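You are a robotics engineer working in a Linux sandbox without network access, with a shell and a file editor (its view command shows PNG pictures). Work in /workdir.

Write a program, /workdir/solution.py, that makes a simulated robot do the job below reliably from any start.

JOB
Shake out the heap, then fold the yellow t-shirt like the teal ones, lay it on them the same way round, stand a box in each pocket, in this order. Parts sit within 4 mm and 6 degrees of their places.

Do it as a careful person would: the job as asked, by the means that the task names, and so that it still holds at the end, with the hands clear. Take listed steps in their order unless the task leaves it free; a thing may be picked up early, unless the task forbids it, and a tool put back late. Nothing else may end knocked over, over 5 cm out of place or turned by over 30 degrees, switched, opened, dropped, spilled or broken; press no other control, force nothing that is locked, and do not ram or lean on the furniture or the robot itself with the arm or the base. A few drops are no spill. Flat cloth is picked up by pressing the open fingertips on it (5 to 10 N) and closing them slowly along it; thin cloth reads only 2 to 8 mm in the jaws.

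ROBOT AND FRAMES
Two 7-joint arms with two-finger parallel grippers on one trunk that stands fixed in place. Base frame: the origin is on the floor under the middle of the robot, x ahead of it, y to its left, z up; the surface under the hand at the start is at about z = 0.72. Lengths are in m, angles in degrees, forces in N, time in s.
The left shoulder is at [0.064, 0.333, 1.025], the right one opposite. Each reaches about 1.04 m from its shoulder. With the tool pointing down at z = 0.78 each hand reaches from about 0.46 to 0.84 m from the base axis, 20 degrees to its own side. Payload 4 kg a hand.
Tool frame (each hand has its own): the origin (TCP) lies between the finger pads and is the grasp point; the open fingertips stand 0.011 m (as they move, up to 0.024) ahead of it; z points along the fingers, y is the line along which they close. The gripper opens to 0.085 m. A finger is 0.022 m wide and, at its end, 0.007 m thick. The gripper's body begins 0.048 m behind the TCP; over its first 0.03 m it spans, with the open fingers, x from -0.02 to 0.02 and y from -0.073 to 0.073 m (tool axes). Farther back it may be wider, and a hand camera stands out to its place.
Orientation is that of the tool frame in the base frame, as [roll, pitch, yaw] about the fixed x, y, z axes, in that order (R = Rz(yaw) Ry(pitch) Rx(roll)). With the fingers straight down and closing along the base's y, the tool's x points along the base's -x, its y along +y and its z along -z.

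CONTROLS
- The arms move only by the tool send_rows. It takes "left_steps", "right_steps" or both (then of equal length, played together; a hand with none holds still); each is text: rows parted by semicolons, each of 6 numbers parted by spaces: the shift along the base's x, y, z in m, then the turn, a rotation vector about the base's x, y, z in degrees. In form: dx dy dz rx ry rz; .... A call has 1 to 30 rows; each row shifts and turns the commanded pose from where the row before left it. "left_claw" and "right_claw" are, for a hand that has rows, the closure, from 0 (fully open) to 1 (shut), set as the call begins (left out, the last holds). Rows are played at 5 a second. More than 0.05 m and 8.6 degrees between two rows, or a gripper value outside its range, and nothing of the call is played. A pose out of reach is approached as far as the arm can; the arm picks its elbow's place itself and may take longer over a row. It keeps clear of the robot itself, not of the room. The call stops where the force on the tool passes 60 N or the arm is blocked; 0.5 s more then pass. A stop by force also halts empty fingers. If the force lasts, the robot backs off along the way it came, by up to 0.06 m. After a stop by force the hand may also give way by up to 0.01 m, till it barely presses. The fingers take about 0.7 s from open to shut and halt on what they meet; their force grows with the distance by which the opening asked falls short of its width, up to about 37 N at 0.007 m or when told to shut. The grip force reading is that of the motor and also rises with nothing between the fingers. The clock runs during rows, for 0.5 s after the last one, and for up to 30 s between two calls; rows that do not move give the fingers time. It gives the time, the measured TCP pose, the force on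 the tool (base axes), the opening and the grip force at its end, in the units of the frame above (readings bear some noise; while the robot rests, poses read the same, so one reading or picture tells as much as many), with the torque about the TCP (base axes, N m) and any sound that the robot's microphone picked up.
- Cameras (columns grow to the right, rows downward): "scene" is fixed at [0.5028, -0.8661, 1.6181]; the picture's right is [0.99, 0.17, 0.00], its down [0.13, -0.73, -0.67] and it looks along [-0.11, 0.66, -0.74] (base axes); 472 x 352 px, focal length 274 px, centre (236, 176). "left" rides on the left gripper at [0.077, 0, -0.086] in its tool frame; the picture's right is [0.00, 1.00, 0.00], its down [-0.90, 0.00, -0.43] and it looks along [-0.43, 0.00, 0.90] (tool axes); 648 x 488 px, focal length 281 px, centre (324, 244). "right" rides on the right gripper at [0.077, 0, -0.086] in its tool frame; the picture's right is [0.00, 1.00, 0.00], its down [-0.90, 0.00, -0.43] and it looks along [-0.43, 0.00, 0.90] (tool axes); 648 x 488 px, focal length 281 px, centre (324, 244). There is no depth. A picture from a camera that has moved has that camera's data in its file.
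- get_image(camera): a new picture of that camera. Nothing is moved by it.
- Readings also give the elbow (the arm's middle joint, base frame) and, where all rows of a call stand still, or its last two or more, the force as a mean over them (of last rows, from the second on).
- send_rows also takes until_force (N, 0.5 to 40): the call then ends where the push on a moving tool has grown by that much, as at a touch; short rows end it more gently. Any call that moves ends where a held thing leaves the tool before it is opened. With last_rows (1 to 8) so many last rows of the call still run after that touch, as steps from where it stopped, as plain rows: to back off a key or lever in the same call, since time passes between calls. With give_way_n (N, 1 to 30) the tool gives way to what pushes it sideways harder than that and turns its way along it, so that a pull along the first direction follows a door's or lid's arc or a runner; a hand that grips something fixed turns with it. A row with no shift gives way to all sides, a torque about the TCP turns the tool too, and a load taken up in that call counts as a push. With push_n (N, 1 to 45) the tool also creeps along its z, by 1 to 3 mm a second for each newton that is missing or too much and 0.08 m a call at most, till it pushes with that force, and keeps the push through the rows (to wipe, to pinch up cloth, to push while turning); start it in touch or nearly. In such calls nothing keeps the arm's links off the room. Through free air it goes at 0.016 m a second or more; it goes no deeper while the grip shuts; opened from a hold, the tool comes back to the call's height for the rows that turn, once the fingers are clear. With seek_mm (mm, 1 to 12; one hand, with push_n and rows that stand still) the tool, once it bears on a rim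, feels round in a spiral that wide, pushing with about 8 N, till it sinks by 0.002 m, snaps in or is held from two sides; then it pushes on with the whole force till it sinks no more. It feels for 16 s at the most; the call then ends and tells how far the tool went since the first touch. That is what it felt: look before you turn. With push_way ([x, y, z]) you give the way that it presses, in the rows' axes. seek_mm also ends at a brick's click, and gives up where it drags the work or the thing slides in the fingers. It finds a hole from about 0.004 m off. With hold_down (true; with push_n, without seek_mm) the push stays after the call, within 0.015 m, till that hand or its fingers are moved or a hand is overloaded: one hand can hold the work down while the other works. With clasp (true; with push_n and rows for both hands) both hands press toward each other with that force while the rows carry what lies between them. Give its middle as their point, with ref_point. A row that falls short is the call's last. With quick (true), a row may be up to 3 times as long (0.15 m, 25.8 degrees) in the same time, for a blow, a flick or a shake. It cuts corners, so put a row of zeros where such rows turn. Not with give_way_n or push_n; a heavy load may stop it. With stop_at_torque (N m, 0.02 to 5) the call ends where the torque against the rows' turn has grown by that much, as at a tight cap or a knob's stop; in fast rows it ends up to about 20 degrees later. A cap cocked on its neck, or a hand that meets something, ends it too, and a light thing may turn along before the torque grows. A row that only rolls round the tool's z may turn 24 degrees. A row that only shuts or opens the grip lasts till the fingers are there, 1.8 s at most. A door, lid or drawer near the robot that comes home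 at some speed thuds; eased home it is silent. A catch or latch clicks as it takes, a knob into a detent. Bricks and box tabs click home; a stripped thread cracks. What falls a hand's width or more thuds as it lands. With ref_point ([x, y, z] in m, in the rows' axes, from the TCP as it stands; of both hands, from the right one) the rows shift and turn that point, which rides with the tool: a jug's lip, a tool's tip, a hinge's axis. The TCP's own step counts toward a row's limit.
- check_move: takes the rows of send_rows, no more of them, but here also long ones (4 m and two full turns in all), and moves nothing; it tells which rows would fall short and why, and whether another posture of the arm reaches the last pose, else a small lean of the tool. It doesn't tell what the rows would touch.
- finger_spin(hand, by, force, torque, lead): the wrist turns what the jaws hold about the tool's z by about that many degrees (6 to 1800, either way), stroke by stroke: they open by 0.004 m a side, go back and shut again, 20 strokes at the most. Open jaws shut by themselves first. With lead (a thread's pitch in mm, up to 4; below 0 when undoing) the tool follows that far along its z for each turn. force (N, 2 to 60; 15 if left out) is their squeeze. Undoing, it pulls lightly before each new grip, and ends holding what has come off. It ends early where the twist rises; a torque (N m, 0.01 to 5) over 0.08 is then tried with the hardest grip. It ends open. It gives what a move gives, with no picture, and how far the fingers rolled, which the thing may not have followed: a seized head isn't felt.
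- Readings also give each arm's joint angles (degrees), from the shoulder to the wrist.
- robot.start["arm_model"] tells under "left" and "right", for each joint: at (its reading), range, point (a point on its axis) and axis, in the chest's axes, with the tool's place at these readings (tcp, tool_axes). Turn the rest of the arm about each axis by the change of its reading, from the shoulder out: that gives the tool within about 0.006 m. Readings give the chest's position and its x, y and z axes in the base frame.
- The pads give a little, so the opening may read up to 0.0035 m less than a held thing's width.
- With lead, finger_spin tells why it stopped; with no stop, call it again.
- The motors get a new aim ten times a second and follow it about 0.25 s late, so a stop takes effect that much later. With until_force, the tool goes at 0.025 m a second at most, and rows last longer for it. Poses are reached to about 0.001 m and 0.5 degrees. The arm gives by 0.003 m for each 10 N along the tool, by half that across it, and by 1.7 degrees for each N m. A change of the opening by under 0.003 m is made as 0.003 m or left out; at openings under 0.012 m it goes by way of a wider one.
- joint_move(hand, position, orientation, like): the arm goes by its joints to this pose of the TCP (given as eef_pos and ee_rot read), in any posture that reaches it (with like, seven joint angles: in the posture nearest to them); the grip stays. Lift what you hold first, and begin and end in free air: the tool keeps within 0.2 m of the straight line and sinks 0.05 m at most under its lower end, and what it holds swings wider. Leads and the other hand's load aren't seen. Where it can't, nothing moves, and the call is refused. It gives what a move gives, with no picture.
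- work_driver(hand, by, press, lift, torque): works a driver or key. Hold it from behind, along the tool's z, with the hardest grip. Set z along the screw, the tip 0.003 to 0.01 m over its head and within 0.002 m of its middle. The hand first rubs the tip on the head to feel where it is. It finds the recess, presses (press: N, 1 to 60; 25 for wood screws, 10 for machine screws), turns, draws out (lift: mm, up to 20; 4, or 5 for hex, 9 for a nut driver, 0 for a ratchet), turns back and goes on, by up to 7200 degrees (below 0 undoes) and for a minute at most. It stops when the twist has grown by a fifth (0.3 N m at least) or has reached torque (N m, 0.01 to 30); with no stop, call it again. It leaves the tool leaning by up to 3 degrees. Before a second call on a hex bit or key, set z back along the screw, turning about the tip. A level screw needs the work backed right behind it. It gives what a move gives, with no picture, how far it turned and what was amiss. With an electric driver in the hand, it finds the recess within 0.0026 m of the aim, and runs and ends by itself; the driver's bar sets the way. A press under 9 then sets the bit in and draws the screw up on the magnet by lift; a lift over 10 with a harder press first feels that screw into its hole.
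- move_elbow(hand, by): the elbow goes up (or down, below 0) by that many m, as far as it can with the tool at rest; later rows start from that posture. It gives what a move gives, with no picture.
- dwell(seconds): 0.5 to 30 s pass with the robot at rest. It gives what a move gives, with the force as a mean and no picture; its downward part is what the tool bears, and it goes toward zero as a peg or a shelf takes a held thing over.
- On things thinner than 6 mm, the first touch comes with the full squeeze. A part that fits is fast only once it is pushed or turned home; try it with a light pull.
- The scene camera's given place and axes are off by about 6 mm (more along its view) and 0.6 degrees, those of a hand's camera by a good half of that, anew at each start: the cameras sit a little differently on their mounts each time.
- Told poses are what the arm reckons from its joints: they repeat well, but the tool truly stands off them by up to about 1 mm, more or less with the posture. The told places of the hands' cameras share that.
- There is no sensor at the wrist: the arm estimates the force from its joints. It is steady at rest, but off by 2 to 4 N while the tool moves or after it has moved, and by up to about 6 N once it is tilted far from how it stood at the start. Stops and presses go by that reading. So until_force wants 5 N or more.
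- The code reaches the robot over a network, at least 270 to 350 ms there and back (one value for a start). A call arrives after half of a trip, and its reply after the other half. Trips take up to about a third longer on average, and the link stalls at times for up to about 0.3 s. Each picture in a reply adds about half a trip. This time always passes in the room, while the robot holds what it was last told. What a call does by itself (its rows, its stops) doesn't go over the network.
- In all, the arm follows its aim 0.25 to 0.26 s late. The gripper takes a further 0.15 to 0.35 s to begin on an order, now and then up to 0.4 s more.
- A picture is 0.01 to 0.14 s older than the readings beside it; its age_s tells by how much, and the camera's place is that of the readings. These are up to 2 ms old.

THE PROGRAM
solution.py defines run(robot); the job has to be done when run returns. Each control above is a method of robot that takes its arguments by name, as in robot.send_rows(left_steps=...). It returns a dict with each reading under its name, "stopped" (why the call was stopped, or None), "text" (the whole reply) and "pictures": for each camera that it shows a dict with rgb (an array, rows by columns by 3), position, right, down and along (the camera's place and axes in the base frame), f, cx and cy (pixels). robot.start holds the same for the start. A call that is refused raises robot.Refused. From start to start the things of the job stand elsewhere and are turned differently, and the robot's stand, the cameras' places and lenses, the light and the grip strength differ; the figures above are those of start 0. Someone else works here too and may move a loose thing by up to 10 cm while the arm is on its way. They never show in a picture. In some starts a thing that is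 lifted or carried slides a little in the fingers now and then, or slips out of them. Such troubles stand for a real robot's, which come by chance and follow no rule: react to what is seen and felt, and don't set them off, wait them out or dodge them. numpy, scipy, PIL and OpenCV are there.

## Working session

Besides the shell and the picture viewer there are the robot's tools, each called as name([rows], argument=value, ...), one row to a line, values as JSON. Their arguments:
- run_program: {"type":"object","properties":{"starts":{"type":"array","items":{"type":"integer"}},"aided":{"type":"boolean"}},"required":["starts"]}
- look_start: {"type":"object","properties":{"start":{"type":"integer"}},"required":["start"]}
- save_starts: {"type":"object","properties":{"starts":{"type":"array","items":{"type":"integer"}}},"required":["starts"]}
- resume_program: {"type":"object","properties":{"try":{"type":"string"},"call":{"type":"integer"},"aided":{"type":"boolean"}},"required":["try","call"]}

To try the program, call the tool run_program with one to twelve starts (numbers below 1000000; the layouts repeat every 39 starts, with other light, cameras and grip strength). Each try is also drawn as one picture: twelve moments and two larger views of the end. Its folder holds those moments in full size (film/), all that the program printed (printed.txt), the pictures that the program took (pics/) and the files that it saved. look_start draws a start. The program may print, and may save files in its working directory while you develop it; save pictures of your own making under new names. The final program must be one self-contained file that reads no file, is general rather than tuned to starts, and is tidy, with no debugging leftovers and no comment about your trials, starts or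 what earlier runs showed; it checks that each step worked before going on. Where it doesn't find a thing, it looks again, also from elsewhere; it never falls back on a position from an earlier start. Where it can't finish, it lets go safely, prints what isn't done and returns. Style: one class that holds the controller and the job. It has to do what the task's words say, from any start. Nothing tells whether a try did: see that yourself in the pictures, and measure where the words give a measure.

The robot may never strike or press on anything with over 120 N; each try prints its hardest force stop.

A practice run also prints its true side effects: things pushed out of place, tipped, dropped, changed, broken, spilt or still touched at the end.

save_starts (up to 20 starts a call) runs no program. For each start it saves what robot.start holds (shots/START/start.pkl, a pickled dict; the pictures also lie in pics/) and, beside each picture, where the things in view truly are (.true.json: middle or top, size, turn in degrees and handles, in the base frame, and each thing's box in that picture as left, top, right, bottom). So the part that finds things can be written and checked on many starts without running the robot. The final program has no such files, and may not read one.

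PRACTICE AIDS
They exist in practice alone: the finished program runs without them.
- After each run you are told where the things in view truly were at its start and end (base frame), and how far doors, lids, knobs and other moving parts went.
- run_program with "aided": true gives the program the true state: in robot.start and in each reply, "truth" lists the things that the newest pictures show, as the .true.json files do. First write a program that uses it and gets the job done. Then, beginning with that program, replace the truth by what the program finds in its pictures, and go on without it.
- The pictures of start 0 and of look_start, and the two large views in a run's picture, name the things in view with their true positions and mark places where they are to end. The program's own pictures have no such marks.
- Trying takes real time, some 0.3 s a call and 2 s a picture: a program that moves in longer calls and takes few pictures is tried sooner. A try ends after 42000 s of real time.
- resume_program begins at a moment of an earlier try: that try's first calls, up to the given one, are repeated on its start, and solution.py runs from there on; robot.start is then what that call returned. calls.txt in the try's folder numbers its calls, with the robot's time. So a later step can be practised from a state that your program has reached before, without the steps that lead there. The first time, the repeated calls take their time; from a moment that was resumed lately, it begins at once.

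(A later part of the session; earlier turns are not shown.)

run_program(starts=[99,80,89,84,87,91,90,104,78,102,110,94], aided=true)

```text
start 99: the program ran to its end; ended at 653 s after 222 calls; force stops 0; side effects: none; picture: runs/038_start99/film.png
truly, at the start (base frame, m): yellow t-shirt middle [0.704, 0.183, 0.752], its own corners (two of the hem, then the upper outer ends) [[0.716, 0.104, 0.721], [0.701, 0.176, 0.721], [0.797, 0.242, 0.721], [0.632, 0.121, 0.721]], the middle of its top edge [0.718, 0.269, 0.725], 21% lying open; wafer cube box middle [0.324, -0.775, 0.757], turned -92.0 degrees; wafer cube box middle [0.307, -0.88, 0.737], turned -3.0 degrees; wafer cube box middle [0.456, -0.804, 0.757], turned -74.0 degrees; wafer cube box middle [0.522, -0.775, 0.757], turned -92.0 degrees; wafer cube box middle [0.381, -0.782, 0.757], turned -114.0 degrees; cubes board middle [0.45, -0.775, 0.723], turned -90.0 degrees; prize tray middle [0.46, -0.58, 0.733], turned -90.0 degrees; barcode reader clear key middle [0.316, 0.238, 0.763], slid to -0.0 (shut 0.0, open 0.002); barcode reader middle [0.34, 0.24, 0.742], turned -30.0 degrees; barcode reader power key middle [0.33, 0.262, 0.763], slid to -0.0 (shut 0.0, open 0.002); folded teal t-shirt middle [0.517, -0.578, 0.755], turned -90.0 degrees
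truly, at the end (base frame, m): yellow t-shirt middle [0.526, -0.129, 0.725], its own corners (two of the hem, then the upper outer ends) [[0.321, 0.048, 0.724], [0.302, -0.263, 0.722], [0.596, -0.3, 0.721], [0.605, 0.076, 0.721]], the middle of its top edge [0.719, -0.144, 0.722], 90% lying open; wafer cube box middle [0.324, -0.775, 0.757], turned -92.0 degrees; wafer cube box middle [0.307, -0.88, 0.737], turned -3.0 degrees; wafer cube box middle [0.456, -0.804, 0.757], turned -74.0 degrees; wafer cube box middle [0.522, -0.775, 0.757], turned -92.0 degrees; wafer cube box middle [0.381, -0.782, 0.757], turned -114.0 degrees; barcode reader power key middle [0.33, 0.262, 0.763], slid to -0.0 (shut 0.0, open 0.002); barcode reader clear key middle [0.316, 0.238, 0.763], slid to -0.0 (shut 0.0, open 0.002); folded teal t-shirt middle [0.521, -0.578, 0.755], turned -92.0 degrees; barcode reader middle [0.34, 0.24, 0.742], turned -30.0 degrees; near empty carton flap middle [0.779, -0.485, 1.004], turned to 212.0 degrees (shut 0.0, open 190.0); folded teal t-shirt middle [0.523, -0.583, 0.734], turned -92.0 degrees; orange wafer pack middle [0.352, 0.438, 0.752], turned 3.0 degrees; prize tray middle [0.46, -0.58, 0.733], turned -90.0 degrees; strawberry wafer pack middle [0.52, 0.385, 0.731], turned -86.0 degrees; chocolate wafer pack middle [0.35, 0.44, 0.731], turned -2.0 degrees
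truly, parts that move: barcode reader clear key slides from 0 (shut) to 2 (open) mm: -0 at the start, -0 to -0 on the way, -0 at the end; barcode reader power key slides from 0 (shut) to 2 (open) mm: -0 at the start, -0 to -0 on the way, -0 at the end; near empty carton flap turns from 0 (shut) to 190 (open) degrees: 212 at the start, 212 to 212 on the way, 212 at the end; cardboard liner flap turns from 0 (shut) to 93 (open) degrees: 93 at the start, 93 to 93 on the way, 93 at the end

start 80: the program ran to its end; ended at 587 s after 202 calls; force stops 0; side effects: none; picture: runs/038_start80/film.png
truly, at the start (base frame, m): yellow t-shirt middle [0.695, 0.763, 0.752], its own corners (two of the hem, then the upper outer ends) [[0.691, 0.684, 0.721], [0.691, 0.757, 0.721], [0.799, 0.801, 0.721], [0.612, 0.717, 0.721]], the middle of its top edge [0.728, 0.844, 0.725], 20% lying open; wafer cube box middle [0.315, -0.285, 0.757], turned 94.0 degrees; wafer cube box middle [0.409, -0.278, 0.757], turned -93.0 degrees; wafer cube box middle [0.475, -0.282, 0.757], turned -91.0 degrees; wafer cube box middle [0.541, -0.286, 0.757], turned -95.0 degrees; wafer cube box middle [0.607, -0.289, 0.757], turned -93.0 degrees; folded teal t-shirt middle [0.517, -0.078, 0.755], turned -90.0 degrees; cubes board middle [0.469, -0.282, 0.723], turned -93.0 degrees; folded teal t-shirt middle [0.52, -0.082, 0.734], turned -90.0 degrees; prize tray middle [0.46, -0.08, 0.733], turned -90.0 degrees; strawberry wafer multipack middle [0.801, -0.306, 0.977], turned 87.0 degrees; pandan wafer multipack middle [0.801, -0.309, 0.889], turned 87.0 degrees; near empty carton flap middle [0.779, 0.015, 1.004], turned to 212.0 degrees (shut 0.0, open 190.0);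 strawberry wafer multipack middle [0.867, -0.308, 0.977], turned 87.0 degrees; pandan wafer multipack middle [0.788, -0.52, 0.889], turned 87.0 degrees; cardboard liner flap middle [0.942, -0.2, 0.94], turned to 93.0 degrees (shut 0.0, open 93.0)
truly, at the end (base frame, m): yellow t-shirt middle [0.536, 0.31, 0.73], its own corners (two of the hem, then the upper outer ends) [[0.415, 0.435, 0.722], [0.535, 0.576, 0.727], [0.42, 0.333, 0.728], [0.484, 0.112, 0.722]], the middle of its top edge [0.582, 0.138, 0.731], 43% lying open; wafer cube box middle [0.315, -0.285, 0.757], turned 94.0 degrees; wafer cube box middle [0.409, -0.278, 0.757], turned -93.0 degrees; wafer cube box middle [0.475, -0.282, 0.757], turned -91.0 degrees; wafer cube box middle [0.541, -0.286, 0.757], turned -95.0 degrees; wafer cube box middle [0.607, -0.289, 0.757], turned -93.0 degrees; barcode reader power key middle [0.33, 0.762, 0.763], slid to -0.0 (shut 0.0, open 0.002); barcode reader clear key middle [0.316, 0.738, 0.763], slid to -0.0 (shut 0.0, open 0.002); folded teal t-shirt middle [0.517, -0.078, 0.755], turned -90.0 degrees; barcode reader middle [0.34, 0.74, 0.742], turned -30.0 degrees; near empty carton flap middle [0.779, 0.015, 1.004], turned to 212.0 degrees (shut 0.0, open 190.0); folded teal t-shirt middle [0.52, -0.082, 0.734], turned -90.0 degrees; prize tray middle [0.46, -0.08, 0.733], turned -90.0 degrees; orange wafer pack middle [0.352, 0.938, 0.752], turned 3.0 degrees; strawberry wafer pack middle [0.52, 0.885, 0.731], turned -86.0 degrees; chocolate wafer pack middle [0.35, 0.94, 0.731], turned -2.0 degrees
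truly, parts that move: near empty carton flap turns from 0 (shut) to 190 (open) degrees: 212 at the start, 212 to 212 on the way, 212 at the end; cardboard liner flap turns from 0 (shut) to 93 (open) degrees: 93 at the start, 93 to 93 on the way, 93 at the end; left full carton flap turns from 0 (shut) to 190 (open) degrees: 243 at the start, 243 to 243 on the way, 243 at the end; barcode reader power key slides from 0 (shut) to 2 (open) mm: -0 at the start, -0 to -0 on the way, -0 at the end; barcode reader clear key slides from 0 (shut) to 2 (open) mm: -0 at the start, -0 to -0 on the way, -0 at the end

start 89: the program ran to its end; ended at 660 s after 224 calls; force stops 0; side effects: none; picture: runs/038_start89/film.png
truly, at the start (base frame, m): yellow t-shirt middle [0.854, 0.601, 0.752], its own corners (two of the hem, then the upper outer ends) [[0.856, 0.522, 0.721], [0.85, 0.594, 0.721], [0.954, 0.648, 0.721], [0.775, 0.548, 0.721]], the middle of its top edge [0.879, 0.685, 0.725], 21% lying open; wafer cube box middle [0.45, -0.428, 0.757], turned -94.0 degrees; wafer cube box middle [0.527, -0.402, 0.757], turned -114.0 degrees; wafer cube box middle [0.529, -0.476, 0.757], turned 155.0 degrees; wafer cube box middle [0.648, -0.435, 0.757], turned -94.0 degrees; wafer cube box middle [0.741, -0.414, 0.757], turned -111.0 degrees; cubes board middle [0.576, -0.433, 0.723], turned -92.0 degrees; folded teal t-shirt middle [0.667, -0.229, 0.755], turned -90.0 degrees; prize tray middle [0.61, -0.23, 0.733], turned -90.0 degrees; folded teal t-shirt middle [0.67, -0.232, 0.734], turned -90.0 degrees
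truly, at the end (base frame, m): yellow t-shirt middle [0.64, 0.152, 0.73], its own corners (two of the hem, then the upper outer ends) [[0.649, 0.422, 0.737], [0.489, 0.279, 0.722], [0.569, -0.041, 0.729], [0.579, 0.151, 0.721]], the middle of its top edge [0.64, -0.021, 0.738], 45% lying open; wafer cube box middle [0.45, -0.428, 0.757], turned -94.0 degrees; wafer cube box middle [0.527, -0.402, 0.757], turned -114.0 degrees; wafer cube box middle [0.529, -0.476, 0.757], turned 155.0 degrees; wafer cube box middle [0.648, -0.435, 0.757], turned -94.0 degrees; wafer cube box middle [0.741, -0.414, 0.757], turned -111.0 degrees; barcode reader clear key middle [0.466, 0.588, 0.763], slid to -0.0 (shut 0.0, open 0.002); barcode reader power key middle [0.48, 0.612, 0.763], slid to -0.0 (shut 0.0, open 0.002); barcode reader middle [0.49, 0.59, 0.742], turned -30.0 degrees; folded teal t-shirt middle [0.667, -0.229, 0.755], turned -90.0 degrees; prize tray middle [0.61, -0.23, 0.733], turned -90.0 degrees; folded teal t-shirt middle [0.67, -0.232, 0.734], turned -90.0 degrees; near empty carton flap middle [0.929, -0.135, 1.004], turned to 212.0 degrees (shut 0.0, open 190.0); orange wafer pack middle [0.502, 0.788, 0.752], turned 3.0 degrees; chocolate wafer pack middle [0.5, 0.79, 0.731], turned -2.0 degrees; cubes board middle [0.576, -0.433, 0.723], turned -92.0 degrees
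truly, parts that move: near empty carton flap turns from 0 (shut) to 190 (open) degrees: 212 at the start, 212 to 212 on the way, 212 at the end; barcode reader power key slides from 0 (shut) to 2 (open) mm: -0 at the start, -0 to -0 on the way, -0 at the end; barcode reader clear key slides from 0 (shut) to 2 (open) mm: -0 at the start, -0 to -0 on the way, -0 at the end; cardboard liner flap turns from 0 (shut) to 93 (open) degrees: 93 at the start, 93 to 93 on the way, 93 at the end

start 84: the program ran to its end; ended at 659 s after 234 calls; force stops 0; side effects: none; picture: runs/038_start84/film.png
truly, at the start (base frame, m): yellow t-shirt middle [0.674, 0.443, 0.752], its own corners (two of the hem, then the upper outer ends) [[0.704, 0.369, 0.721], [0.673, 0.435, 0.721], [0.752, 0.521, 0.721], [0.619, 0.366, 0.721]], the middle of its top edge [0.67, 0.53, 0.725], 21% lying open; wafer cube box middle [0.258, -0.601, 0.757], turned 153.0 degrees; wafer cube box middle [0.339, -0.578, 0.757], turned 79.0 degrees; wafer cube box middle [0.408, -0.596, 0.757], turned -90.0 degrees; wafer cube box middle [0.478, -0.634, 0.757], turned -107.0 degrees; wafer cube box middle [0.54, -0.601, 0.757], turned -92.0 degrees; strawberry wafer multipack middle [0.751, -0.606, 0.977], turned 87.0 degrees; pandan wafer multipack middle [0.751, -0.609, 0.889], turned 87.0 degrees; folded teal t-shirt middle [0.467, -0.378, 0.755], turned -90.0 degrees; left full carton flap middle [0.484, -0.905, 1.122], turned to 243.0 degrees (shut 0.0, open 190.0); cubes board middle [0.402, -0.596, 0.723], turned -92.0 degrees; near empty carton flap middle [0.729, -0.285, 1.004], turned to 212.0 degrees (shut 0.0, open 190.0); strawberry wafer multipack middle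 [0.817, -0.608, 0.977], turned 87.0 degrees; folded teal t-shirt middle [0.47, -0.382, 0.734], turned -90.0 degrees; prize tray middle [0.41, -0.38, 0.733], turned -90.0 degrees
truly, at the end (base frame, m): yellow t-shirt middle [0.436, 0.071, 0.727], its own corners (two of the hem, then the upper outer ends) [[0.238, 0.206, 0.722], [0.277, -0.06, 0.721], [0.51, -0.168, 0.741], [0.486, 0.306, 0.729]], the middle of its top edge [0.454, 0.064, 0.726], 70% lying open; wafer cube box middle [0.258, -0.601, 0.757], turned 153.0 degrees; wafer cube box middle [0.339, -0.578, 0.757], turned 79.0 degrees; wafer cube box middle [0.408, -0.596, 0.757], turned -90.0 degrees; wafer cube box middle [0.478, -0.634, 0.757], turned -107.0 degrees; wafer cube box middle [0.54, -0.601, 0.757], turned -92.0 degrees; near empty carton flap middle [0.729, -0.285, 1.004], turned to 212.0 degrees (shut 0.0, open 190.0); folded teal t-shirt middle [0.467, -0.379, 0.755], turned -90.0 degrees; barcode reader power key middle [0.28, 0.462, 0.763], slid to -0.0 (shut 0.0, open 0.002); barcode reader clear key middle [0.266, 0.438, 0.763], slid to -0.0 (shut 0.0, open 0.002); strawberry wafer pack middle [0.47, 0.585, 0.731], turned -86.0 degrees; folded teal t-shirt middle [0.47, -0.382, 0.734], turned -90.0 degrees; barcode reader middle [0.29, 0.44, 0.742], turned -30.0 degrees; orange wafer pack middle [0.302, 0.638, 0.752], turned 3.0 degrees; strawberry wafer multipack middle [0.751, -0.606, 0.977], turned 87.0 degrees; prize tray middle [0.41, -0.38, 0.733], turned -90.0 degrees
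truly, parts that move: left full carton flap turns from 0 (shut) to 190 (open) degrees: 243 at the start, 243 to 243 on the way, 243 at the end; near empty carton flap turns from 0 (shut) to 190 (open) degrees: 212 at the start, 212 to 212 on the way, 212 at the end; barcode reader power key slides from 0 (shut) to 2 (open) mm: -0 at the start, -0 to -0 on the way, -0 at the end; barcode reader clear key slides from 0 (shut) to 2 (open) mm: -0 at the start, -0 to -0 on the way, -0 at the end; cardboard liner flap turns from 0 (shut) to 93 (open) degrees: 93 at the start, 93 to 93 on the way, 93 at the end

start 87: the program ran to its end; ended at 1241 s after 478 calls; force stops 0; side effects: none; picture: runs/038_start87/film.png
truly, at the start (base frame, m): yellow t-shirt middle [0.73, 0.542, 0.752], its own corners (two of the hem, then the upper outer ends) [[0.747, 0.465, 0.721], [0.728, 0.535, 0.721], [0.82, 0.607, 0.721], [0.663, 0.476, 0.721]], the middle of its top edge [0.74, 0.629, 0.725], 20% lying open; wafer cube box middle [0.332, -0.483, 0.757], turned 173.0 degrees; wafer cube box middle [0.403, -0.505, 0.757], turned -86.0 degrees; wafer cube box middle [0.469, -0.5, 0.757], turned -84.0 degrees; wafer cube box middle [0.528, -0.503, 0.757], turned 75.0 degrees; wafer cube box middle [0.601, -0.491, 0.757], turned -86.0 degrees; folded teal t-shirt middle [0.517, -0.278, 0.755], turned -90.0 degrees; cubes board middle [0.463, -0.501, 0.723], turned -86.0 degrees; folded teal t-shirt middle [0.52, -0.282, 0.734], turned -90.0 degrees; prize tray middle [0.46, -0.28, 0.733], turned -90.0 degrees; strawberry wafer multipack middle [0.801, -0.506, 0.977], turned 87.0 degrees; pandan wafer multipack middle [0.801, -0.509, 0.889], turned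 87.0 degrees; near empty carton flap middle [0.779, -0.185, 1.004], turned to 212.0 degrees (shut 0.0, open 190.0)
truly, at the end (base frame, m): yellow t-shirt middle [0.513, -0.277, 0.779], its own corners (two of the hem, then the upper outer ends) [[0.616, -0.237, 0.775], [0.603, -0.33, 0.784], [0.51, -0.345, 0.774], [0.503, -0.239, 0.778]], the middle of its top edge [0.616, -0.286, 0.774], 26% lying open; wafer cube box middle [0.298, -0.2, 0.755], turned 90.0 degrees; wafer cube box middle [0.356, -0.24, 0.755], turned -90.0 degrees; wafer cube box middle [0.298, -0.281, 0.755], turned -90.0 degrees; wafer cube box middle [0.355, -0.321, 0.755], turned 91.0 degrees; wafer cube box middle [0.299, -0.361, 0.755], turned 90.0 degrees; near empty carton flap middle [0.779, -0.185, 1.004], turned to 212.0 degrees (shut 0.0, open 190.0); folded teal t-shirt middle [0.519, -0.278, 0.755], turned -90.0 degrees; barcode reader middle [0.34, 0.54, 0.742], turned -30.0 degrees; folded teal t-shirt middle [0.522, -0.282, 0.734], turned -90.0 degrees; orange wafer pack middle [0.352, 0.738, 0.752], turned 3.0 degrees; strawberry wafer pack middle [0.52, 0.685, 0.731], turned -86.0 degrees; prize tray middle [0.462, -0.28, 0.733], turned -90.0 degrees; chocolate wafer pack middle [0.35, 0.74, 0.731], turned -2.0 degrees; strawberry wafer multipack middle [0.801, -0.506, 0.977], turned 87.0 degrees; cubes board middle [0.463, -0.501, 0.723], turned -86.0 degrees
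truly, parts that move: near empty carton flap turns from 0 (shut) to 190 (open) degrees: 212 at the start, 212 to 212 on the way, 212 at the end; barcode reader clear key slides from 0 (shut) to 2 (open) mm: -0 at the start, -0 to -0 on the way, -0 at the end; barcode reader power key slides from 0 (shut) to 2 (open) mm: -0 at the start, -0 to -0 on the way, -0 at the end; cardboard liner flap turns from 0 (shut) to 93 (open) degrees: 93 at the start, 93 to 93 on the way, 93 at the end; left full carton flap turns from 0 (shut) to 190 (open) degrees: 243 at the start, 243 to 243 on the way, 243 at the end

start 91: the program ran to its end; ended at 919 s after 400 calls; force stops 0; side effects: none; picture: runs/038_start91/film.png
truly, at the start (base frame, m): yellow t-shirt middle [0.721, 0.595, 0.752], its own corners (two of the hem, then the upper outer ends) [[0.752, 0.521, 0.721], [0.72, 0.587, 0.721], [0.798, 0.674, 0.721], [0.667, 0.517, 0.721]], the middle of its top edge [0.715, 0.682, 0.725], 21% lying open; wafer cube box middle [0.261, -0.519, 0.737], turned -21.0 degrees; wafer cube box middle [0.387, -0.472, 0.757], turned -70.0 degrees; wafer cube box middle [0.456, -0.425, 0.757], turned -88.0 degrees; wafer cube box middle [0.516, -0.447, 0.757], turned 49.0 degrees; wafer cube box middle [0.613, -0.474, 0.757], turned 109.0 degrees; strawberry wafer multipack middle [0.801, -0.456, 0.977], turned 87.0 degrees; left full carton flap middle [0.534, -0.755, 1.122], turned to 243.0 degrees (shut 0.0, open 190.0); pandan wafer multipack middle [0.801, -0.459, 0.889], turned 87.0 degrees; near empty carton flap middle [0.779, -0.135, 1.004], turned to 212.0 degrees (shut 0.0, open 190.0); cubes board middle [0.45, -0.425, 0.723], turned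 -90.0 degrees; pandan wafer multipack middle [0.788, -0.67, 0.889], turned 87.0 degrees; strawberry wafer multipack middle [0.867, -0.458, 0.977], turned 87.0 degrees; strawberry wafer multipack middle [0.867, -0.465, 0.889], turned 87.0 degrees; pandan wafer multipack middle [0.854, -0.676, 0.889], turned 87.0 degrees; folded teal t-shirt middle [0.517, -0.228, 0.755], turned -90.0 degrees
truly, at the end (base frame, m): yellow t-shirt middle [0.508, -0.226, 0.778], its own corners (two of the hem, then the upper outer ends) [[0.619, -0.182, 0.776], [0.61, -0.263, 0.778], [0.494, -0.272, 0.784], [0.46, -0.184, 0.774]], the middle of its top edge [0.612, -0.222, 0.772], 29% lying open; wafer cube box middle [0.298, -0.309, 0.755], turned -91.0 degrees; wafer cube box middle [0.298, -0.15, 0.755], turned -90.0 degrees; wafer cube box middle [0.355, -0.19, 0.755], turned -90.0 degrees; wafer cube box middle [0.297, -0.23, 0.755], turned 90.0 degrees; wafer cube box middle [0.354, -0.269, 0.755], turned -90.0 degrees; near empty carton flap middle [0.779, -0.135, 1.004], turned to 212.0 degrees (shut 0.0, open 190.0); folded teal t-shirt middle [0.518, -0.228, 0.755], turned -90.0 degrees; barcode reader middle [0.34, 0.59, 0.742], turned -30.0 degrees; folded teal t-shirt middle [0.521, -0.232, 0.734], turned -90.0 degrees; prize tray middle [0.461, -0.23, 0.733], turned -90.0 degrees; orange wafer pack middle [0.352, 0.788, 0.752], turned 3.0 degrees; strawberry wafer pack middle [0.52, 0.735, 0.731], turned -86.0 degrees; strawberry wafer multipack middle [0.801, -0.456, 0.977], turned 87.0 degrees; chocolate wafer pack middle [0.35, 0.79, 0.731], turned -2.0 degrees; cubes board middle [0.45, -0.425, 0.723], turned -90.0 degrees
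truly, parts that move: left full carton flap turns from 0 (shut) to 190 (open) degrees: 243 at the start, 243 to 243 on the way, 243 at the end; near empty carton flap turns from 0 (shut) to 190 (open) degrees: 212 at the start, 212 to 212 on the way, 212 at the end; near full carton flap turns from 0 (shut) to 190 (open) degrees: 267 at the start, 267 to 267 on the way, 267 at the end; barcode reader clear key slides from 0 (shut) to 2 (open) mm: -0 at the start, -0 to -0 on the way, -0 at the end; barcode reader power key slides from 0 (shut) to 2 (open) mm: -0 at the start, -0 to -0 on the way, -0 at the end; cardboard liner flap turns from 0 (shut) to 93 (open) degrees: 93 at the start, 93 to 93 on the way, 93 at the end

start 90: the program ran to its end; ended at 877 s after 393 calls; force stops 0; side effects: none; picture: runs/038_start90/film.png
truly, at the start (base frame, m): yellow t-shirt middle [0.75, 0.55, 0.752], its own corners (two of the hem, then the upper outer ends) [[0.76, 0.471, 0.721], [0.747, 0.543, 0.721], [0.844, 0.607, 0.721], [0.677, 0.49, 0.721]], the middle of its top edge [0.767, 0.636, 0.725], 21% lying open; wafer cube box middle [0.374, -0.425, 0.757], turned -92.0 degrees; wafer cube box middle [0.44, -0.425, 0.757], turned -90.0 degrees; wafer cube box middle [0.505, -0.4, 0.757], turned 142.0 degrees; wafer cube box middle [0.478, -0.524, 0.737], turned -26.0 degrees; wafer cube box middle [0.577, -0.408, 0.757], turned -49.0 degrees; cubes board middle [0.5, -0.425, 0.723], turned -90.0 degrees; folded teal t-shirt middle [0.567, -0.228, 0.755], turned -90.0 degrees; prize tray middle [0.51, -0.23, 0.733], turned -90.0 degrees; folded teal t-shirt middle [0.57, -0.232, 0.734], turned -90.0 degrees; pandan wafer multipack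 middle [0.851, -0.458, 0.889], turned 87.0 degrees; near empty carton flap middle [0.829, -0.134, 1.004], turned to 212.0 degrees (shut 0.0, open 190.0)
truly, at the end (base frame, m): yellow t-shirt middle [0.557, -0.231, 0.778], its own corners (two of the hem, then the upper outer ends) [[0.665, -0.184, 0.787], [0.666, -0.276, 0.779], [0.536, -0.286, 0.782], [0.534, -0.193, 0.781]], the middle of its top edge [0.646, -0.236, 0.781], 26% lying open; wafer cube box middle [0.347, -0.15, 0.755], turned -90.0 degrees; wafer cube box middle [0.404, -0.191, 0.755], turned -90.0 degrees; wafer cube box middle [0.346, -0.23, 0.755], turned 90.0 degrees; wafer cube box middle [0.346, -0.31, 0.755], turned -90.0 degrees; wafer cube box middle [0.404, -0.27, 0.755], turned -90.0 degrees; barcode reader middle [0.39, 0.59, 0.742], turned -30.0 degrees; near empty carton flap middle [0.829, -0.134, 1.004], turned to 212.0 degrees (shut 0.0, open 190.0); folded teal t-shirt middle [0.567, -0.228, 0.755], turned -90.0 degrees; folded teal t-shirt middle [0.57, -0.232, 0.734], turned -90.0 degrees; prize tray middle [0.51, -0.23, 0.733], turned -90.0 degrees; orange wafer pack middle [0.402, 0.788, 0.752], turned 3.0 degrees; chocolate wafer pack middle [0.4, 0.79, 0.731], turned -2.0 degrees; strawberry wafer pack middle [0.57, 0.735, 0.731], turned -86.0 degrees; cubes board middle [0.5, -0.425, 0.723], turned -90.0 degrees
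truly, parts that move: near empty carton flap turns from 0 (shut) to 190 (open) degrees: 212 at the start, 212 to 212 on the way, 212 at the end; barcode reader clear key slides from 0 (shut) to 2 (open) mm: -0 at the start, -0 to -0 on the way, -0 at the end; barcode reader power key slides from 0 (shut) to 2 (open) mm: -0 at the start, -0 to -0 on the way, -0 at the end; cardboard liner flap turns from 0 (shut) to 93 (open) degrees: 93 at the start, 93 to 93 on the way, 93 at the end

start 104: the program ran to its end; ended at 570 s after 202 calls; force stops 0; side effects: none; picture: runs/038_start104/film.png
truly, at the start (base frame, m): yellow t-shirt middle [0.778, 0.414, 0.752], its own corners (two of the hem, then the upper outer ends) [[0.761, 0.337, 0.721], [0.773, 0.409, 0.721], [0.886, 0.435, 0.721], [0.689, 0.382, 0.721]], the middle of its top edge [0.823, 0.489, 0.725], 21% lying open; wafer cube box middle [0.316, -0.547, 0.755], turned 131.0 degrees; wafer cube box middle [0.441, -0.633, 0.756], turned -67.0 degrees; wafer cube box middle [0.506, -0.575, 0.757], turned -88.0 degrees; wafer cube box middle [0.573, -0.638, 0.755], turned 84.0 degrees; wafer cube box middle [0.66, -0.623, 0.757], turned -45.0 degrees; cubes board middle [0.5, -0.575, 0.723], turned -90.0 degrees; prize tray middle [0.51, -0.38, 0.733], turned -90.0 degrees; folded teal t-shirt middle [0.567, -0.378, 0.755], turned -90.0 degrees; left full carton flap middle [0.584, -0.905, 1.122], turned to 243.0 degrees (shut 0.0, open 190.0); folded teal t-shirt middle [0.57, -0.382, 0.734], turned -90.0 degrees; near empty carton flap middle [0.829, -0.284, 1.004], turned to 212.0 degrees (shut 0.0, open 190.0)
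truly, at the end (base frame, m): yellow t-shirt middle [0.562, 0.089, 0.738], its own corners (two of the hem, then the upper outer ends) [[0.486, 0.153, 0.723], [0.521, 0.309, 0.721], [0.542, 0.075, 0.726], [0.648, 0.008, 0.725]], the middle of its top edge [0.543, -0.093, 0.731], 32% lying open; wafer cube box middle [0.316, -0.547, 0.755], turned 131.0 degrees; wafer cube box middle [0.441, -0.633, 0.756], turned -67.0 degrees; wafer cube box middle [0.506, -0.575, 0.757], turned -88.0 degrees; wafer cube box middle [0.573, -0.638, 0.755], turned 84.0 degrees; wafer cube box middle [0.66, -0.623, 0.757], turned -45.0 degrees; barcode reader power key middle [0.38, 0.462, 0.763], slid to -0.0 (shut 0.0, open 0.002); barcode reader clear key middle [0.366, 0.438, 0.763], slid to -0.0 (shut 0.0, open 0.002); near empty carton flap middle [0.829, -0.284, 1.004], turned to 212.0 degrees (shut 0.0, open 190.0); barcode reader middle [0.39, 0.44, 0.742], turned -30.0 degrees; folded teal t-shirt middle [0.567, -0.378, 0.755], turned -90.0 degrees; orange wafer pack middle [0.402, 0.638, 0.752], turned 3.0 degrees; folded teal t-shirt middle [0.57, -0.382, 0.734], turned -90.0 degrees; prize tray middle [0.51, -0.38, 0.733], turned -90.0 degrees; chocolate wafer pack middle [0.4, 0.64, 0.731], turned -2.0 degrees; strawberry wafer pack middle [0.57, 0.585, 0.731], turned -86.0 degrees
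truly, parts that move: left full carton flap turns from 0 (shut) to 190 (open) degrees: 243 at the start, 243 to 243 on the way, 243 at the end; near empty carton flap turns from 0 (shut) to 190 (open) degrees: 212 at the start, 212 to 212 on the way, 212 at the end; barcode reader power key slides from 0 (shut) to 2 (open) mm: -0 at the start, -0 to -0 on the way, -0 at the end; barcode reader clear key slides from 0 (shut) to 2 (open) mm: -0 at the start, -0 to -0 on the way, -0 at the end

start 78: the program ran to its end; ended at 591 s after 204 calls; force stops 0; side effects: none; picture: runs/038_start78/film.png
truly, at the start (base frame, m): yellow t-shirt middle [0.706, 0.474, 0.752], its own corners (two of the hem, then the upper outer ends) [[0.708, 0.395, 0.721], [0.702, 0.467, 0.721], [0.806, 0.521, 0.721], [0.627, 0.421, 0.721]], the middle of its top edge [0.731, 0.558, 0.725], 21% lying open; wafer cube box middle [0.305, -0.511, 0.757], turned -38.0 degrees; wafer cube box middle [0.399, -0.571, 0.757], turned -81.0 degrees; wafer cube box middle [0.379, -0.502, 0.757], turned 174.0 degrees; wafer cube box middle [0.522, -0.525, 0.757], turned -92.0 degrees; wafer cube box middle [0.606, -0.588, 0.755], turned 49.0 degrees; cubes board middle [0.45, -0.525, 0.723], turned -90.0 degrees; prize tray middle [0.46, -0.33, 0.733], turned -90.0 degrees; folded teal t-shirt middle [0.517, -0.328, 0.755], turned -90.0 degrees; folded teal t-shirt middle [0.52, -0.332, 0.734], turned -90.0 degrees; left full carton flap middle [0.534, -0.855, 1.122], turned to 243.0 degrees (shut 0.0, open 190.0); near empty carton flap middle [0.779, -0.235, 1.004], turned to 212.0 degrees (shut 0.0, open 190.0)
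truly, at the end (base frame, m): yellow t-shirt middle [0.53, 0.094, 0.736], its own corners (two of the hem, then the upper outer ends) [[0.483, 0.204, 0.722], [0.498, 0.321, 0.722], [0.534, 0.036, 0.721], [0.638, -0.023, 0.722]], the middle of its top edge [0.443, -0.054, 0.729], 43% lying open; wafer cube box middle [0.305, -0.511, 0.757], turned -38.0 degrees; wafer cube box middle [0.399, -0.571, 0.757], turned -81.0 degrees; wafer cube box middle [0.379, -0.502, 0.757], turned 174.0 degrees; wafer cube box middle [0.522, -0.525, 0.757], turned -92.0 degrees; wafer cube box middle [0.606, -0.588, 0.755], turned 49.0 degrees; near empty carton flap middle [0.779, -0.235, 1.004], turned to 212.0 degrees (shut 0.0, open 190.0); barcode reader power key middle [0.33, 0.512, 0.763], slid to -0.0 (shut 0.0, open 0.002); barcode reader clear key middle [0.316, 0.488, 0.763], slid to -0.0 (shut 0.0, open 0.002); folded teal t-shirt middle [0.517, -0.328, 0.755], turned -90.0 degrees; barcode reader middle [0.34, 0.49, 0.742], turned -30.0 degrees; orange wafer pack middle [0.352, 0.688, 0.752], turned 3.0 degrees; folded teal t-shirt middle [0.52, -0.332, 0.734], turned -90.0 degrees; strawberry wafer pack middle [0.52, 0.635, 0.731], turned -86.0 degrees; chocolate wafer pack middle [0.35, 0.69, 0.731], turned -2.0 degrees; prize tray middle [0.46, -0.33, 0.733], turned -90.0 degrees
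truly, parts that move: left full carton flap turns from 0 (shut) to 190 (open) degrees: 243 at the start, 243 to 243 on the way, 243 at the end; near empty carton flap turns from 0 (shut) to 190 (open) degrees: 212 at the start, 212 to 212 on the way, 212 at the end; barcode reader clear key slides from 0 (shut) to 2 (open) mm: -0 at the start, -0 to -0 on the way, -0 at the end; barcode reader power key slides from 0 (shut) to 2 (open) mm: -0 at the start, -0 to -0 on the way, -0 at the end

start 102: the program ran to its end; ended at 1116 s after 559 calls; force stops 0; side effects: none; picture: runs/038_start102/film.png
truly, at the start (base frame, m): yellow t-shirt middle [0.799, 0.408, 0.752], its own corners (two of the hem, then the upper outer ends) [[0.806, 0.328, 0.721], [0.796, 0.401, 0.721], [0.896, 0.46, 0.721], [0.723, 0.35, 0.721]], the middle of its top edge [0.819, 0.492, 0.725], 21% lying open; wafer cube box middle [0.413, -0.68, 0.737], turned 178.0 degrees; wafer cube box middle [0.544, -0.675, 0.737], turned 177.0 degrees; wafer cube box middle [0.556, -0.563, 0.757], turned -133.0 degrees; wafer cube box middle [0.622, -0.575, 0.757], turned -92.0 degrees; wafer cube box middle [0.694, -0.611, 0.757], turned -60.0 degrees; cubes board middle [0.55, -0.575, 0.723], turned -90.0 degrees; left full carton flap middle [0.634, -0.905, 1.122], turned to 243.0 degrees (shut 0.0, open 190.0); prize tray middle [0.56, -0.38, 0.733], turned -90.0 degrees; folded teal t-shirt middle [0.617, -0.378, 0.755], turned -90.0 degrees; folded teal t-shirt middle [0.62, -0.382, 0.734], turned -90.0 degrees; strawberry wafer multipack middle [0.901, -0.606, 0.977], turned 87.0 degrees
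truly, at the end (base frame, m): yellow t-shirt middle [0.621, -0.383, 0.778], its own corners (two of the hem, then the upper outer ends) [[0.724, -0.343, 0.772], [0.713, -0.422, 0.782], [0.608, -0.456, 0.779], [0.608, -0.352, 0.77]], the middle of its top edge [0.722, -0.383, 0.767], 27% lying open; wafer cube box middle [0.399, -0.461, 0.755], turned 90.0 degrees; wafer cube box middle [0.456, -0.421, 0.755], turned 90.0 degrees; wafer cube box middle [0.398, -0.301, 0.755], turned -90.0 degrees; wafer cube box middle [0.455, -0.341, 0.755], turned -89.0 degrees; wafer cube box middle [0.398, -0.381, 0.755], turned -90.0 degrees; barcode reader middle [0.44, 0.44, 0.742], turned -30.0 degrees; folded teal t-shirt middle [0.618, -0.379, 0.755], turned -90.0 degrees; orange wafer pack middle [0.452, 0.638, 0.752], turned 3.0 degrees; prize tray middle [0.561, -0.38, 0.733], turned -90.0 degrees; folded teal t-shirt middle [0.622, -0.382, 0.734], turned -90.0 degrees; near empty carton flap middle [0.879, -0.285, 1.004], turned to 212.0 degrees (shut 0.0, open 190.0); chocolate wafer pack middle [0.45, 0.64, 0.731], turned -2.0 degrees; strawberry wafer pack middle [0.62, 0.585, 0.731], turned -86.0 degrees; cubes board middle [0.55, -0.575, 0.723], turned -90.0 degrees; strawberry wafer multipack middle [0.901, -0.606, 0.977], turned 87.0 degrees
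truly, parts that move: left full carton flap turns from 0 (shut) to 190 (open) degrees: 243 at the start, 243 to 243 on the way, 243 at the end; near empty carton flap turns from 0 (shut) to 190 (open) degrees: 212 at the start, 212 to 212 on the way, 212 at the end; barcode reader clear key slides from 0 (shut) to 2 (open) mm: -0 at the start, -0 to -0 on the way, -0 at the end; barcode reader power key slides from 0 (shut) to 2 (open) mm: -0 at the start, -0 to -0 on the way, -0 at the end; cardboard liner flap turns from 0 (shut) to 93 (open) degrees: 93 at the start, 93 to 93 on the way, 93 at the end

start 110: the program ran to its end; ended at 571 s after 195 calls; force stops 0; side effects: none; picture: runs/038_start110/film.png
truly, at the start (base frame, m): yellow t-shirt middle [0.791, 0.664, 0.752], its own corners (two of the hem, then the upper outer ends) [[0.791, 0.585, 0.721], [0.787, 0.658, 0.721], [0.892, 0.708, 0.721], [0.711, 0.614, 0.721]], the middle of its top edge [0.819, 0.747, 0.725], 21% lying open; wafer cube box middle [0.47, -0.366, 0.757], turned 96.0 degrees; wafer cube box middle [0.479, -0.43, 0.757], turned -4.0 degrees; wafer cube box middle [0.546, -0.383, 0.757], turned -87.0 degrees; wafer cube box middle [0.619, -0.405, 0.757], turned -178.0 degrees; wafer cube box middle [0.718, -0.364, 0.756], turned -148.0 degrees; cubes board middle [0.54, -0.383, 0.723], turned -89.0 degrees; prize tray middle [0.56, -0.18, 0.733], turned -90.0 degrees; folded teal t-shirt middle [0.617, -0.178, 0.755], turned -90.0 degrees; folded teal t-shirt middle [0.62, -0.182, 0.734], turned -90.0 degrees; near empty carton flap middle [0.879, -0.085, 1.004], turned to 212.0 degrees (shut 0.0, open 190.0)
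truly, at the end (base frame, m): yellow t-shirt middle [0.582, 0.193, 0.734], its own corners (two of the hem, then the upper outer ends) [[0.619, 0.395, 0.725], [0.486, 0.329, 0.722], [0.491, 0.056, 0.722], [0.475, 0.177, 0.722]], the middle of its top edge [0.615, -0.003, 0.722], 40% lying open; wafer cube box middle [0.47, -0.366, 0.757], turned 96.0 degrees; wafer cube box middle [0.479, -0.43, 0.757], turned -4.0 degrees; wafer cube box middle [0.546, -0.383, 0.757], turned -87.0 degrees; wafer cube box middle [0.619, -0.405, 0.757], turned -178.0 degrees; wafer cube box middle [0.718, -0.364, 0.756], turned -148.0 degrees; barcode reader clear key middle [0.416, 0.638, 0.763], slid to -0.0 (shut 0.0, open 0.002); barcode reader power key middle [0.43, 0.662, 0.763], slid to -0.0 (shut 0.0, open 0.002); barcode reader middle [0.44, 0.64, 0.742], turned -30.0 degrees; folded teal t-shirt middle [0.617, -0.178, 0.755], turned -90.0 degrees; prize tray middle [0.56, -0.18, 0.733], turned -90.0 degrees; folded teal t-shirt middle [0.62, -0.182, 0.734], turned -90.0 degrees; near empty carton flap middle [0.879, -0.085, 1.004], turned to 212.0 degrees (shut 0.0, open 190.0); orange wafer pack middle [0.452, 0.838, 0.752], turned 3.0 degrees; chocolate wafer pack middle [0.45, 0.84, 0.731], turned -2.0 degrees; cubes board middle [0.54, -0.383, 0.723], turned -89.0 degrees
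truly, parts that move: near empty carton flap turns from 0 (shut) to 190 (open) degrees: 212 at the start, 212 to 212 on the way, 212 at the end; barcode reader power key slides from 0 (shut) to 2 (open) mm: -0 at the start, -0 to -0 on the way, -0 at the end; barcode reader clear key slides from 0 (shut) to 2 (open) mm: -0 at the start, -0 to -0 on the way, -0 at the end

start 94: the program ran to its end; ended at 677 s after 324 calls; force stops 0; side effects: none; picture: runs/038_start94/film.png
truly, at the start (base frame, m): yellow t-shirt middle [0.799, 0.473, 0.752], its own corners (two of the hem, then the upper outer ends) [[0.809, 0.394, 0.721], [0.796, 0.466, 0.721], [0.893, 0.53, 0.721], [0.726, 0.413, 0.721]], the middle of its top edge [0.815, 0.559, 0.725], 20% lying open; wafer cube box middle [0.366, -0.525, 0.755], turned 176.0 degrees; wafer cube box middle [0.46, -0.485, 0.757], turned 178.0 degrees; wafer cube box middle [0.539, -0.585, 0.756], turned 27.0 degrees; wafer cube box middle [0.622, -0.525, 0.757], turned -92.0 degrees; wafer cube box middle [0.688, -0.525, 0.757], turned -90.0 degrees; prize tray middle [0.56, -0.33, 0.733], turned -90.0 degrees; folded teal t-shirt middle [0.617, -0.328, 0.755], turned -90.0 degrees; folded teal t-shirt middle [0.62, -0.332, 0.734], turned -90.0 degrees; cubes board middle [0.55, -0.525, 0.723], turned -90.0 degrees; near empty carton flap middle [0.879, -0.234, 1.004], turned to 212.0 degrees (shut 0.0, open 190.0)
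truly, at the end (base frame, m): yellow t-shirt middle [0.614, -0.326, 0.778], its own corners (two of the hem, then the upper outer ends) [[0.713, -0.286, 0.776], [0.693, -0.378, 0.779], [0.606, -0.351, 0.775], [0.609, -0.303, 0.771]], the middle of its top edge [0.721, -0.323, 0.767], 27% lying open; wafer cube box middle [0.397, -0.25, 0.755], turned 90.0 degrees; wafer cube box middle [0.455, -0.29, 0.755], turned -90.0 degrees; wafer cube box middle [0.398, -0.33, 0.755], turned 90.0 degrees; wafer cube box middle [0.455, -0.369, 0.755], turned -89.0 degrees; wafer cube box middle [0.398, -0.41, 0.755], turned -90.0 degrees; barcode reader middle [0.44, 0.49, 0.742], turned -30.0 degrees; folded teal t-shirt middle [0.618, -0.328, 0.755], turned -90.0 degrees; orange wafer pack middle [0.452, 0.688, 0.752], turned 3.0 degrees; prize tray middle [0.561, -0.33, 0.733], turned -90.0 degrees; folded teal t-shirt middle [0.621, -0.332, 0.734], turned -90.0 degrees; near empty carton flap middle [0.879, -0.234, 1.004], turned to 212.0 degrees (shut 0.0, open 190.0); chocolate wafer pack middle [0.45, 0.69, 0.731], turned -2.0 degrees; strawberry wafer pack middle [0.62, 0.635, 0.731], turned -86.0 degrees; cubes board middle [0.55, -0.525, 0.723], turned -90.0 degrees; strawberry wafer multipack middle [0.901, -0.556, 0.977], turned 87.0 degrees
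truly, parts that move: near empty carton flap turns from 0 (shut) to 190 (open) degrees: 212 at the start, 212 to 212 on the way, 212 at the end; barcode reader power key slides from 0 (shut) to 2 (open) mm: -0 at the start, -0 to -0 on the way, -0 at the end; barcode reader clear key slides from 0 (shut) to 2 (open) mm: -0 at the start, -0 to -0 on the way, -0 at the end; cardboard liner flap turns from 0 (shut) to 93 (open) degrees: 93 at the start, 93 to 93 on the way, 93 at the end; left full carton flap turns from 0 (shut) to 190 (open) degrees: 243 at the start, 243 to 243 on the way, 243 at the end
```

```bash
cd /workdir; for s in 99 80 89 84 87 91 90 104 78 102 110 94; do echo "== $s"; grep "packet\|on pile\|^the \|^not\|FORCED\|^done\|^a move" runs/038_start$s/log.txt | sed 's/| [lr] \[.*//; s/packet \[[^]]*\]/pk/; s/ t=[0-9]*//' | cut -c1-110 | head -8; grep "state" runs/038_start$s/log.txt | tail -1 | sed 's/ area.*//; s/.*state//' | tr -d "',"; done; cat dev/st.py
```

```text
== 99
#89 pk 177 L=0.208 W=0.190 filled=0.96 u=-0.006 d=0.029 room=0.011 out=0.003
#95 pk 8 L=0.208 W=0.192 filled=0.95 u=-0.007 d=0.036 room=0.004 out=0.007
#107 on pile [ 17. -18.   3.  11.]
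#110 pk -3 L=0.210 W=0.190 filled=0.92 u=0.001 d=0.041 room=0.000 out=0.010
FORCED redo
not done: the shirt and the boxes (the shirt would not lie flat)
 [drag drag ends ends drag ends drag ends]
== 80
#90 pk -170 L=0.207 W=0.240 filled=0.85 u=-0.003 d=0.031 room=0.005 out=0.012
the folded shirt is not of the pile's size
not done: the shirt and the boxes (the shirt would not lie flat)
 [drag ends ends hem drag ends ends drag]
== 89
#89 pk 173 L=0.205 W=0.195 filled=0.92 u=-0.004 d=0.038 room=-0.002 out=0.006
#95 pk 6 L=0.206 W=0.196 filled=0.91 u=0.001 d=0.038 room=0.003 out=0.008
#107 on pile [-7. -3.  4. 21.]
#110 pk 0 L=0.211 W=0.208 filled=0.88 u=0.004 d=0.049 room=-0.003 out=0.014
the folded shirt is not of the pile's size
not done: the shirt and the boxes (the shirt would not lie flat)
 [drag drag ends ends hem drag ends drag]
== 84
#95 pk -171 L=0.218 W=0.186 filled=0.93 u=-0.004 d=0.054 room=-0.006 out=0.011
#102 pk -1 L=0.215 W=0.180 filled=0.93 u=-0.003 d=0.051 room=-0.004 out=0.006
#114 on pile [-4. -2.  3.  3.]
#117 pk -0 L=0.216 W=0.188 filled=0.90 u=-0.002 d=0.060 room=-0.015 out=0.010
the collar does not lie as it should
not done: the shirt and the boxes (the shirt would not lie flat)
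 [drag drag ends drag ends ends drag ends]
== 87
the side did not fold straight
#261 pk 176 L=0.206 W=0.185 filled=0.95 u=0.004 d=0.035 room=-0.004 out=0.008
#268 pk 6 L=0.203 W=0.187 filled=0.95 u=0.005 d=0.033 room=-0.000 out=0.004
#280 on pile [-1. -9. 10.  4.]
#283 pk -3 L=0.211 W=0.189 filled=0.94 u=0.001 d=0.043 room=0.001 out=0.009
#475 on pile [-4. -9. 10.  1.]
#478 pk -3 L=0.211 W=0.190 filled=0.94 u=0.001 d=0.043 room=-0.000 out=0.009
done
 [drag ends ends drag ends ends hem]
== 91
#90 pk 179 L=0.210 W=0.191 filled=0.95 u=-0.002 d=0.040 room=0.001 out=0.005
#97 pk 5 L=0.208 W=0.194 filled=0.97 u=0.001 d=0.036 room=0.006 out=0.004
#109 on pile [-2. -2.  7.  8.]
#112 pk 0 L=0.218 W=0.198 filled=0.92 u=-0.003 d=0.045 room=-0.002 out=0.012
#397 on pile [-4.  1. 11.  4.]
#400 pk -1 L=0.220 W=0.197 filled=0.92 u=-0.004 d=0.048 room=-0.001 out=0.012
done
 [drag ends hem]
== 90
#90 pk 180 L=0.212 W=0.186 filled=0.96 u=-0.001 d=0.031 room=0.016 out=0.004
#97 pk 3 L=0.210 W=0.188 filled=0.97 u=-0.005 d=0.025 room=0.019 out=0.003
#109 on pile [-9. -7.  3.  4.]
#112 pk 0 L=0.205 W=0.190 filled=0.94 u=-0.004 d=0.033 room=0.008 out=0.006
#390 on pile [-11.  -6.   8.  -1.]
#393 pk 0 L=0.205 W=0.190 filled=0.94 u=-0.005 d=0.033 room=0.007 out=0.006
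done
 [drag ends hem]
== 104
#89 pk -170 L=0.207 W=0.183 filled=0.97 u=-0.002 d=0.037 room=0.005 out=0.004
#95 pk -16 L=0.207 W=0.178 filled=0.88 u=-0.001 d=0.032 room=0.007 out=0.014
the folded shirt is not square
not done: the shirt and the boxes (the shirt would not lie flat)
 [drag drag ends ends hem drag ends ends]
== 78
#91 pk -175 L=0.209 W=0.188 filled=0.95 u=-0.003 d=0.038 room=-0.001 out=0.005
the shirt's front does not lie smooth on top
not done: the shirt and the boxes (the shirt would not lie flat)
 [drag drag ends ends hem drag ends ends]
== 102
#89 pk 179 L=0.209 W=0.183 filled=0.95 u=0.000 d=0.040 room=0.004 out=0.008
#95 pk 5 L=0.210 W=0.188 filled=0.94 u=0.002 d=0.041 room=0.004 out=0.009
#107 on pile [  9. -15.   4.   8.]
#110 pk -2 L=0.209 W=0.190 filled=0.94 u=0.000 d=0.049 room=-0.008 out=0.006
the box is no longer where it was
#556 on pile [  6. -14.   2.   9.]
#559 pk -1 L=0.209 W=0.190 filled=0.94 u=0.000 d=0.047 room=-0.007 out=0.005
done
 [drag ends hem]
== 110
#90 pk -170 L=0.213 W=0.238 filled=0.80 u=0.020 d=0.032 room=0.007 out=0.025
the folded shirt is not of the pile's size
not done: the shirt and the boxes (the shirt would not lie flat)
 [drag ends drag drag ends ends drag drag]
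== 94
#89 pk 180 L=0.210 W=0.186 filled=0.94 u=0.003 d=0.045 room=-0.002 out=0.010
#95 pk 2 L=0.214 W=0.191 filled=0.92 u=0.000 d=0.045 room=-0.005 out=0.014
#107 on pile [ 2. -6.  8.  3.]
#110 pk -3 L=0.213 W=0.188 filled=0.94 u=0.001 d=0.049 room=-0.005 out=0.011
the box is no longer where it was
#321 on pile [ 0. -7. 10. -2.]
#324 pk -3 L=0.214 W=0.188 filled=0.94 u=0.001 d=0.050 room=-0.007 out=0.013
done
 [drag ends hem]
from off import *
# st.py run starts [skip] [count] [px]: the pictures behind each 'state' line, with the op that followed
import ast,re
J=mod('a_core.py','b_cloth.py').Job(NS(start={})); ims=[]; a=int(sys.argv[3]) if len(sys.argv)>3 else 0; k=int(sys.argv[4]) if len(sys.argv)>4 else 10; n=int(sys.argv[5]) if len(sys.argv)>5 else 196
for s in sys.argv[2].split(','):
    run=f'{sys.argv[1]}_start{s}'; S=shots(run); t=tray(int(s)); L=open(f'../runs/{run}/log.txt').read().split('\n'); r=[]
    idx=[i for i,l in enumerate(L) if ' state ' in l]
    for i,j in list(zip(idx,idx[1:]+[len(L)]))[a:a+k]:
        c=int(L[i].split()[0][1:]); p=pic(J,S[max(q for q in S if q<=c)]); sh=J.patch(p,J.is_yellow,np.array([t[0]+.05,t[1]+.45,.722]),.7)
        im,px=canvas(J,p,sh.centre,.3,.6/n); im=cv2.resize(im,(n,n)); last=re.findall(r"'(\w+)'\]",L[i])
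        pr=[l for l in L[i:j] if ' press ' in l][:1]
        for h,x,y in re.findall(r"\| ([lr]) \[(-?\d+), (-?\d+)",pr[0]) if pr else []: cv2.circle(im,px((int(x)/1e3,int(y)/1e3)),4,(0,0,255) if h=='r' else (255,0,0),1)
        cv2.putText(im,f"{s} #{c} {last[0] if last else ''}",(2,12),0,.42,(0,0,200),1); r.append(im)
    ims+=r+[r[0]*0]*(k-len(r))
grid(ims,k)
```

```bash
cd /workdir/dev; for s in 99 87 91 80; do grep "^real" ../runs/038_start$s/log.txt | awk 'NR==1{a=$2}{printf "%d ",($2-a)/60}END{print ""}'; done; python3 fv.py 038 80,110,87,104,78,89,84 0 220
```

```text
0 88 169 
0 193 201 201 
0 88 99 99 
0 159 
```

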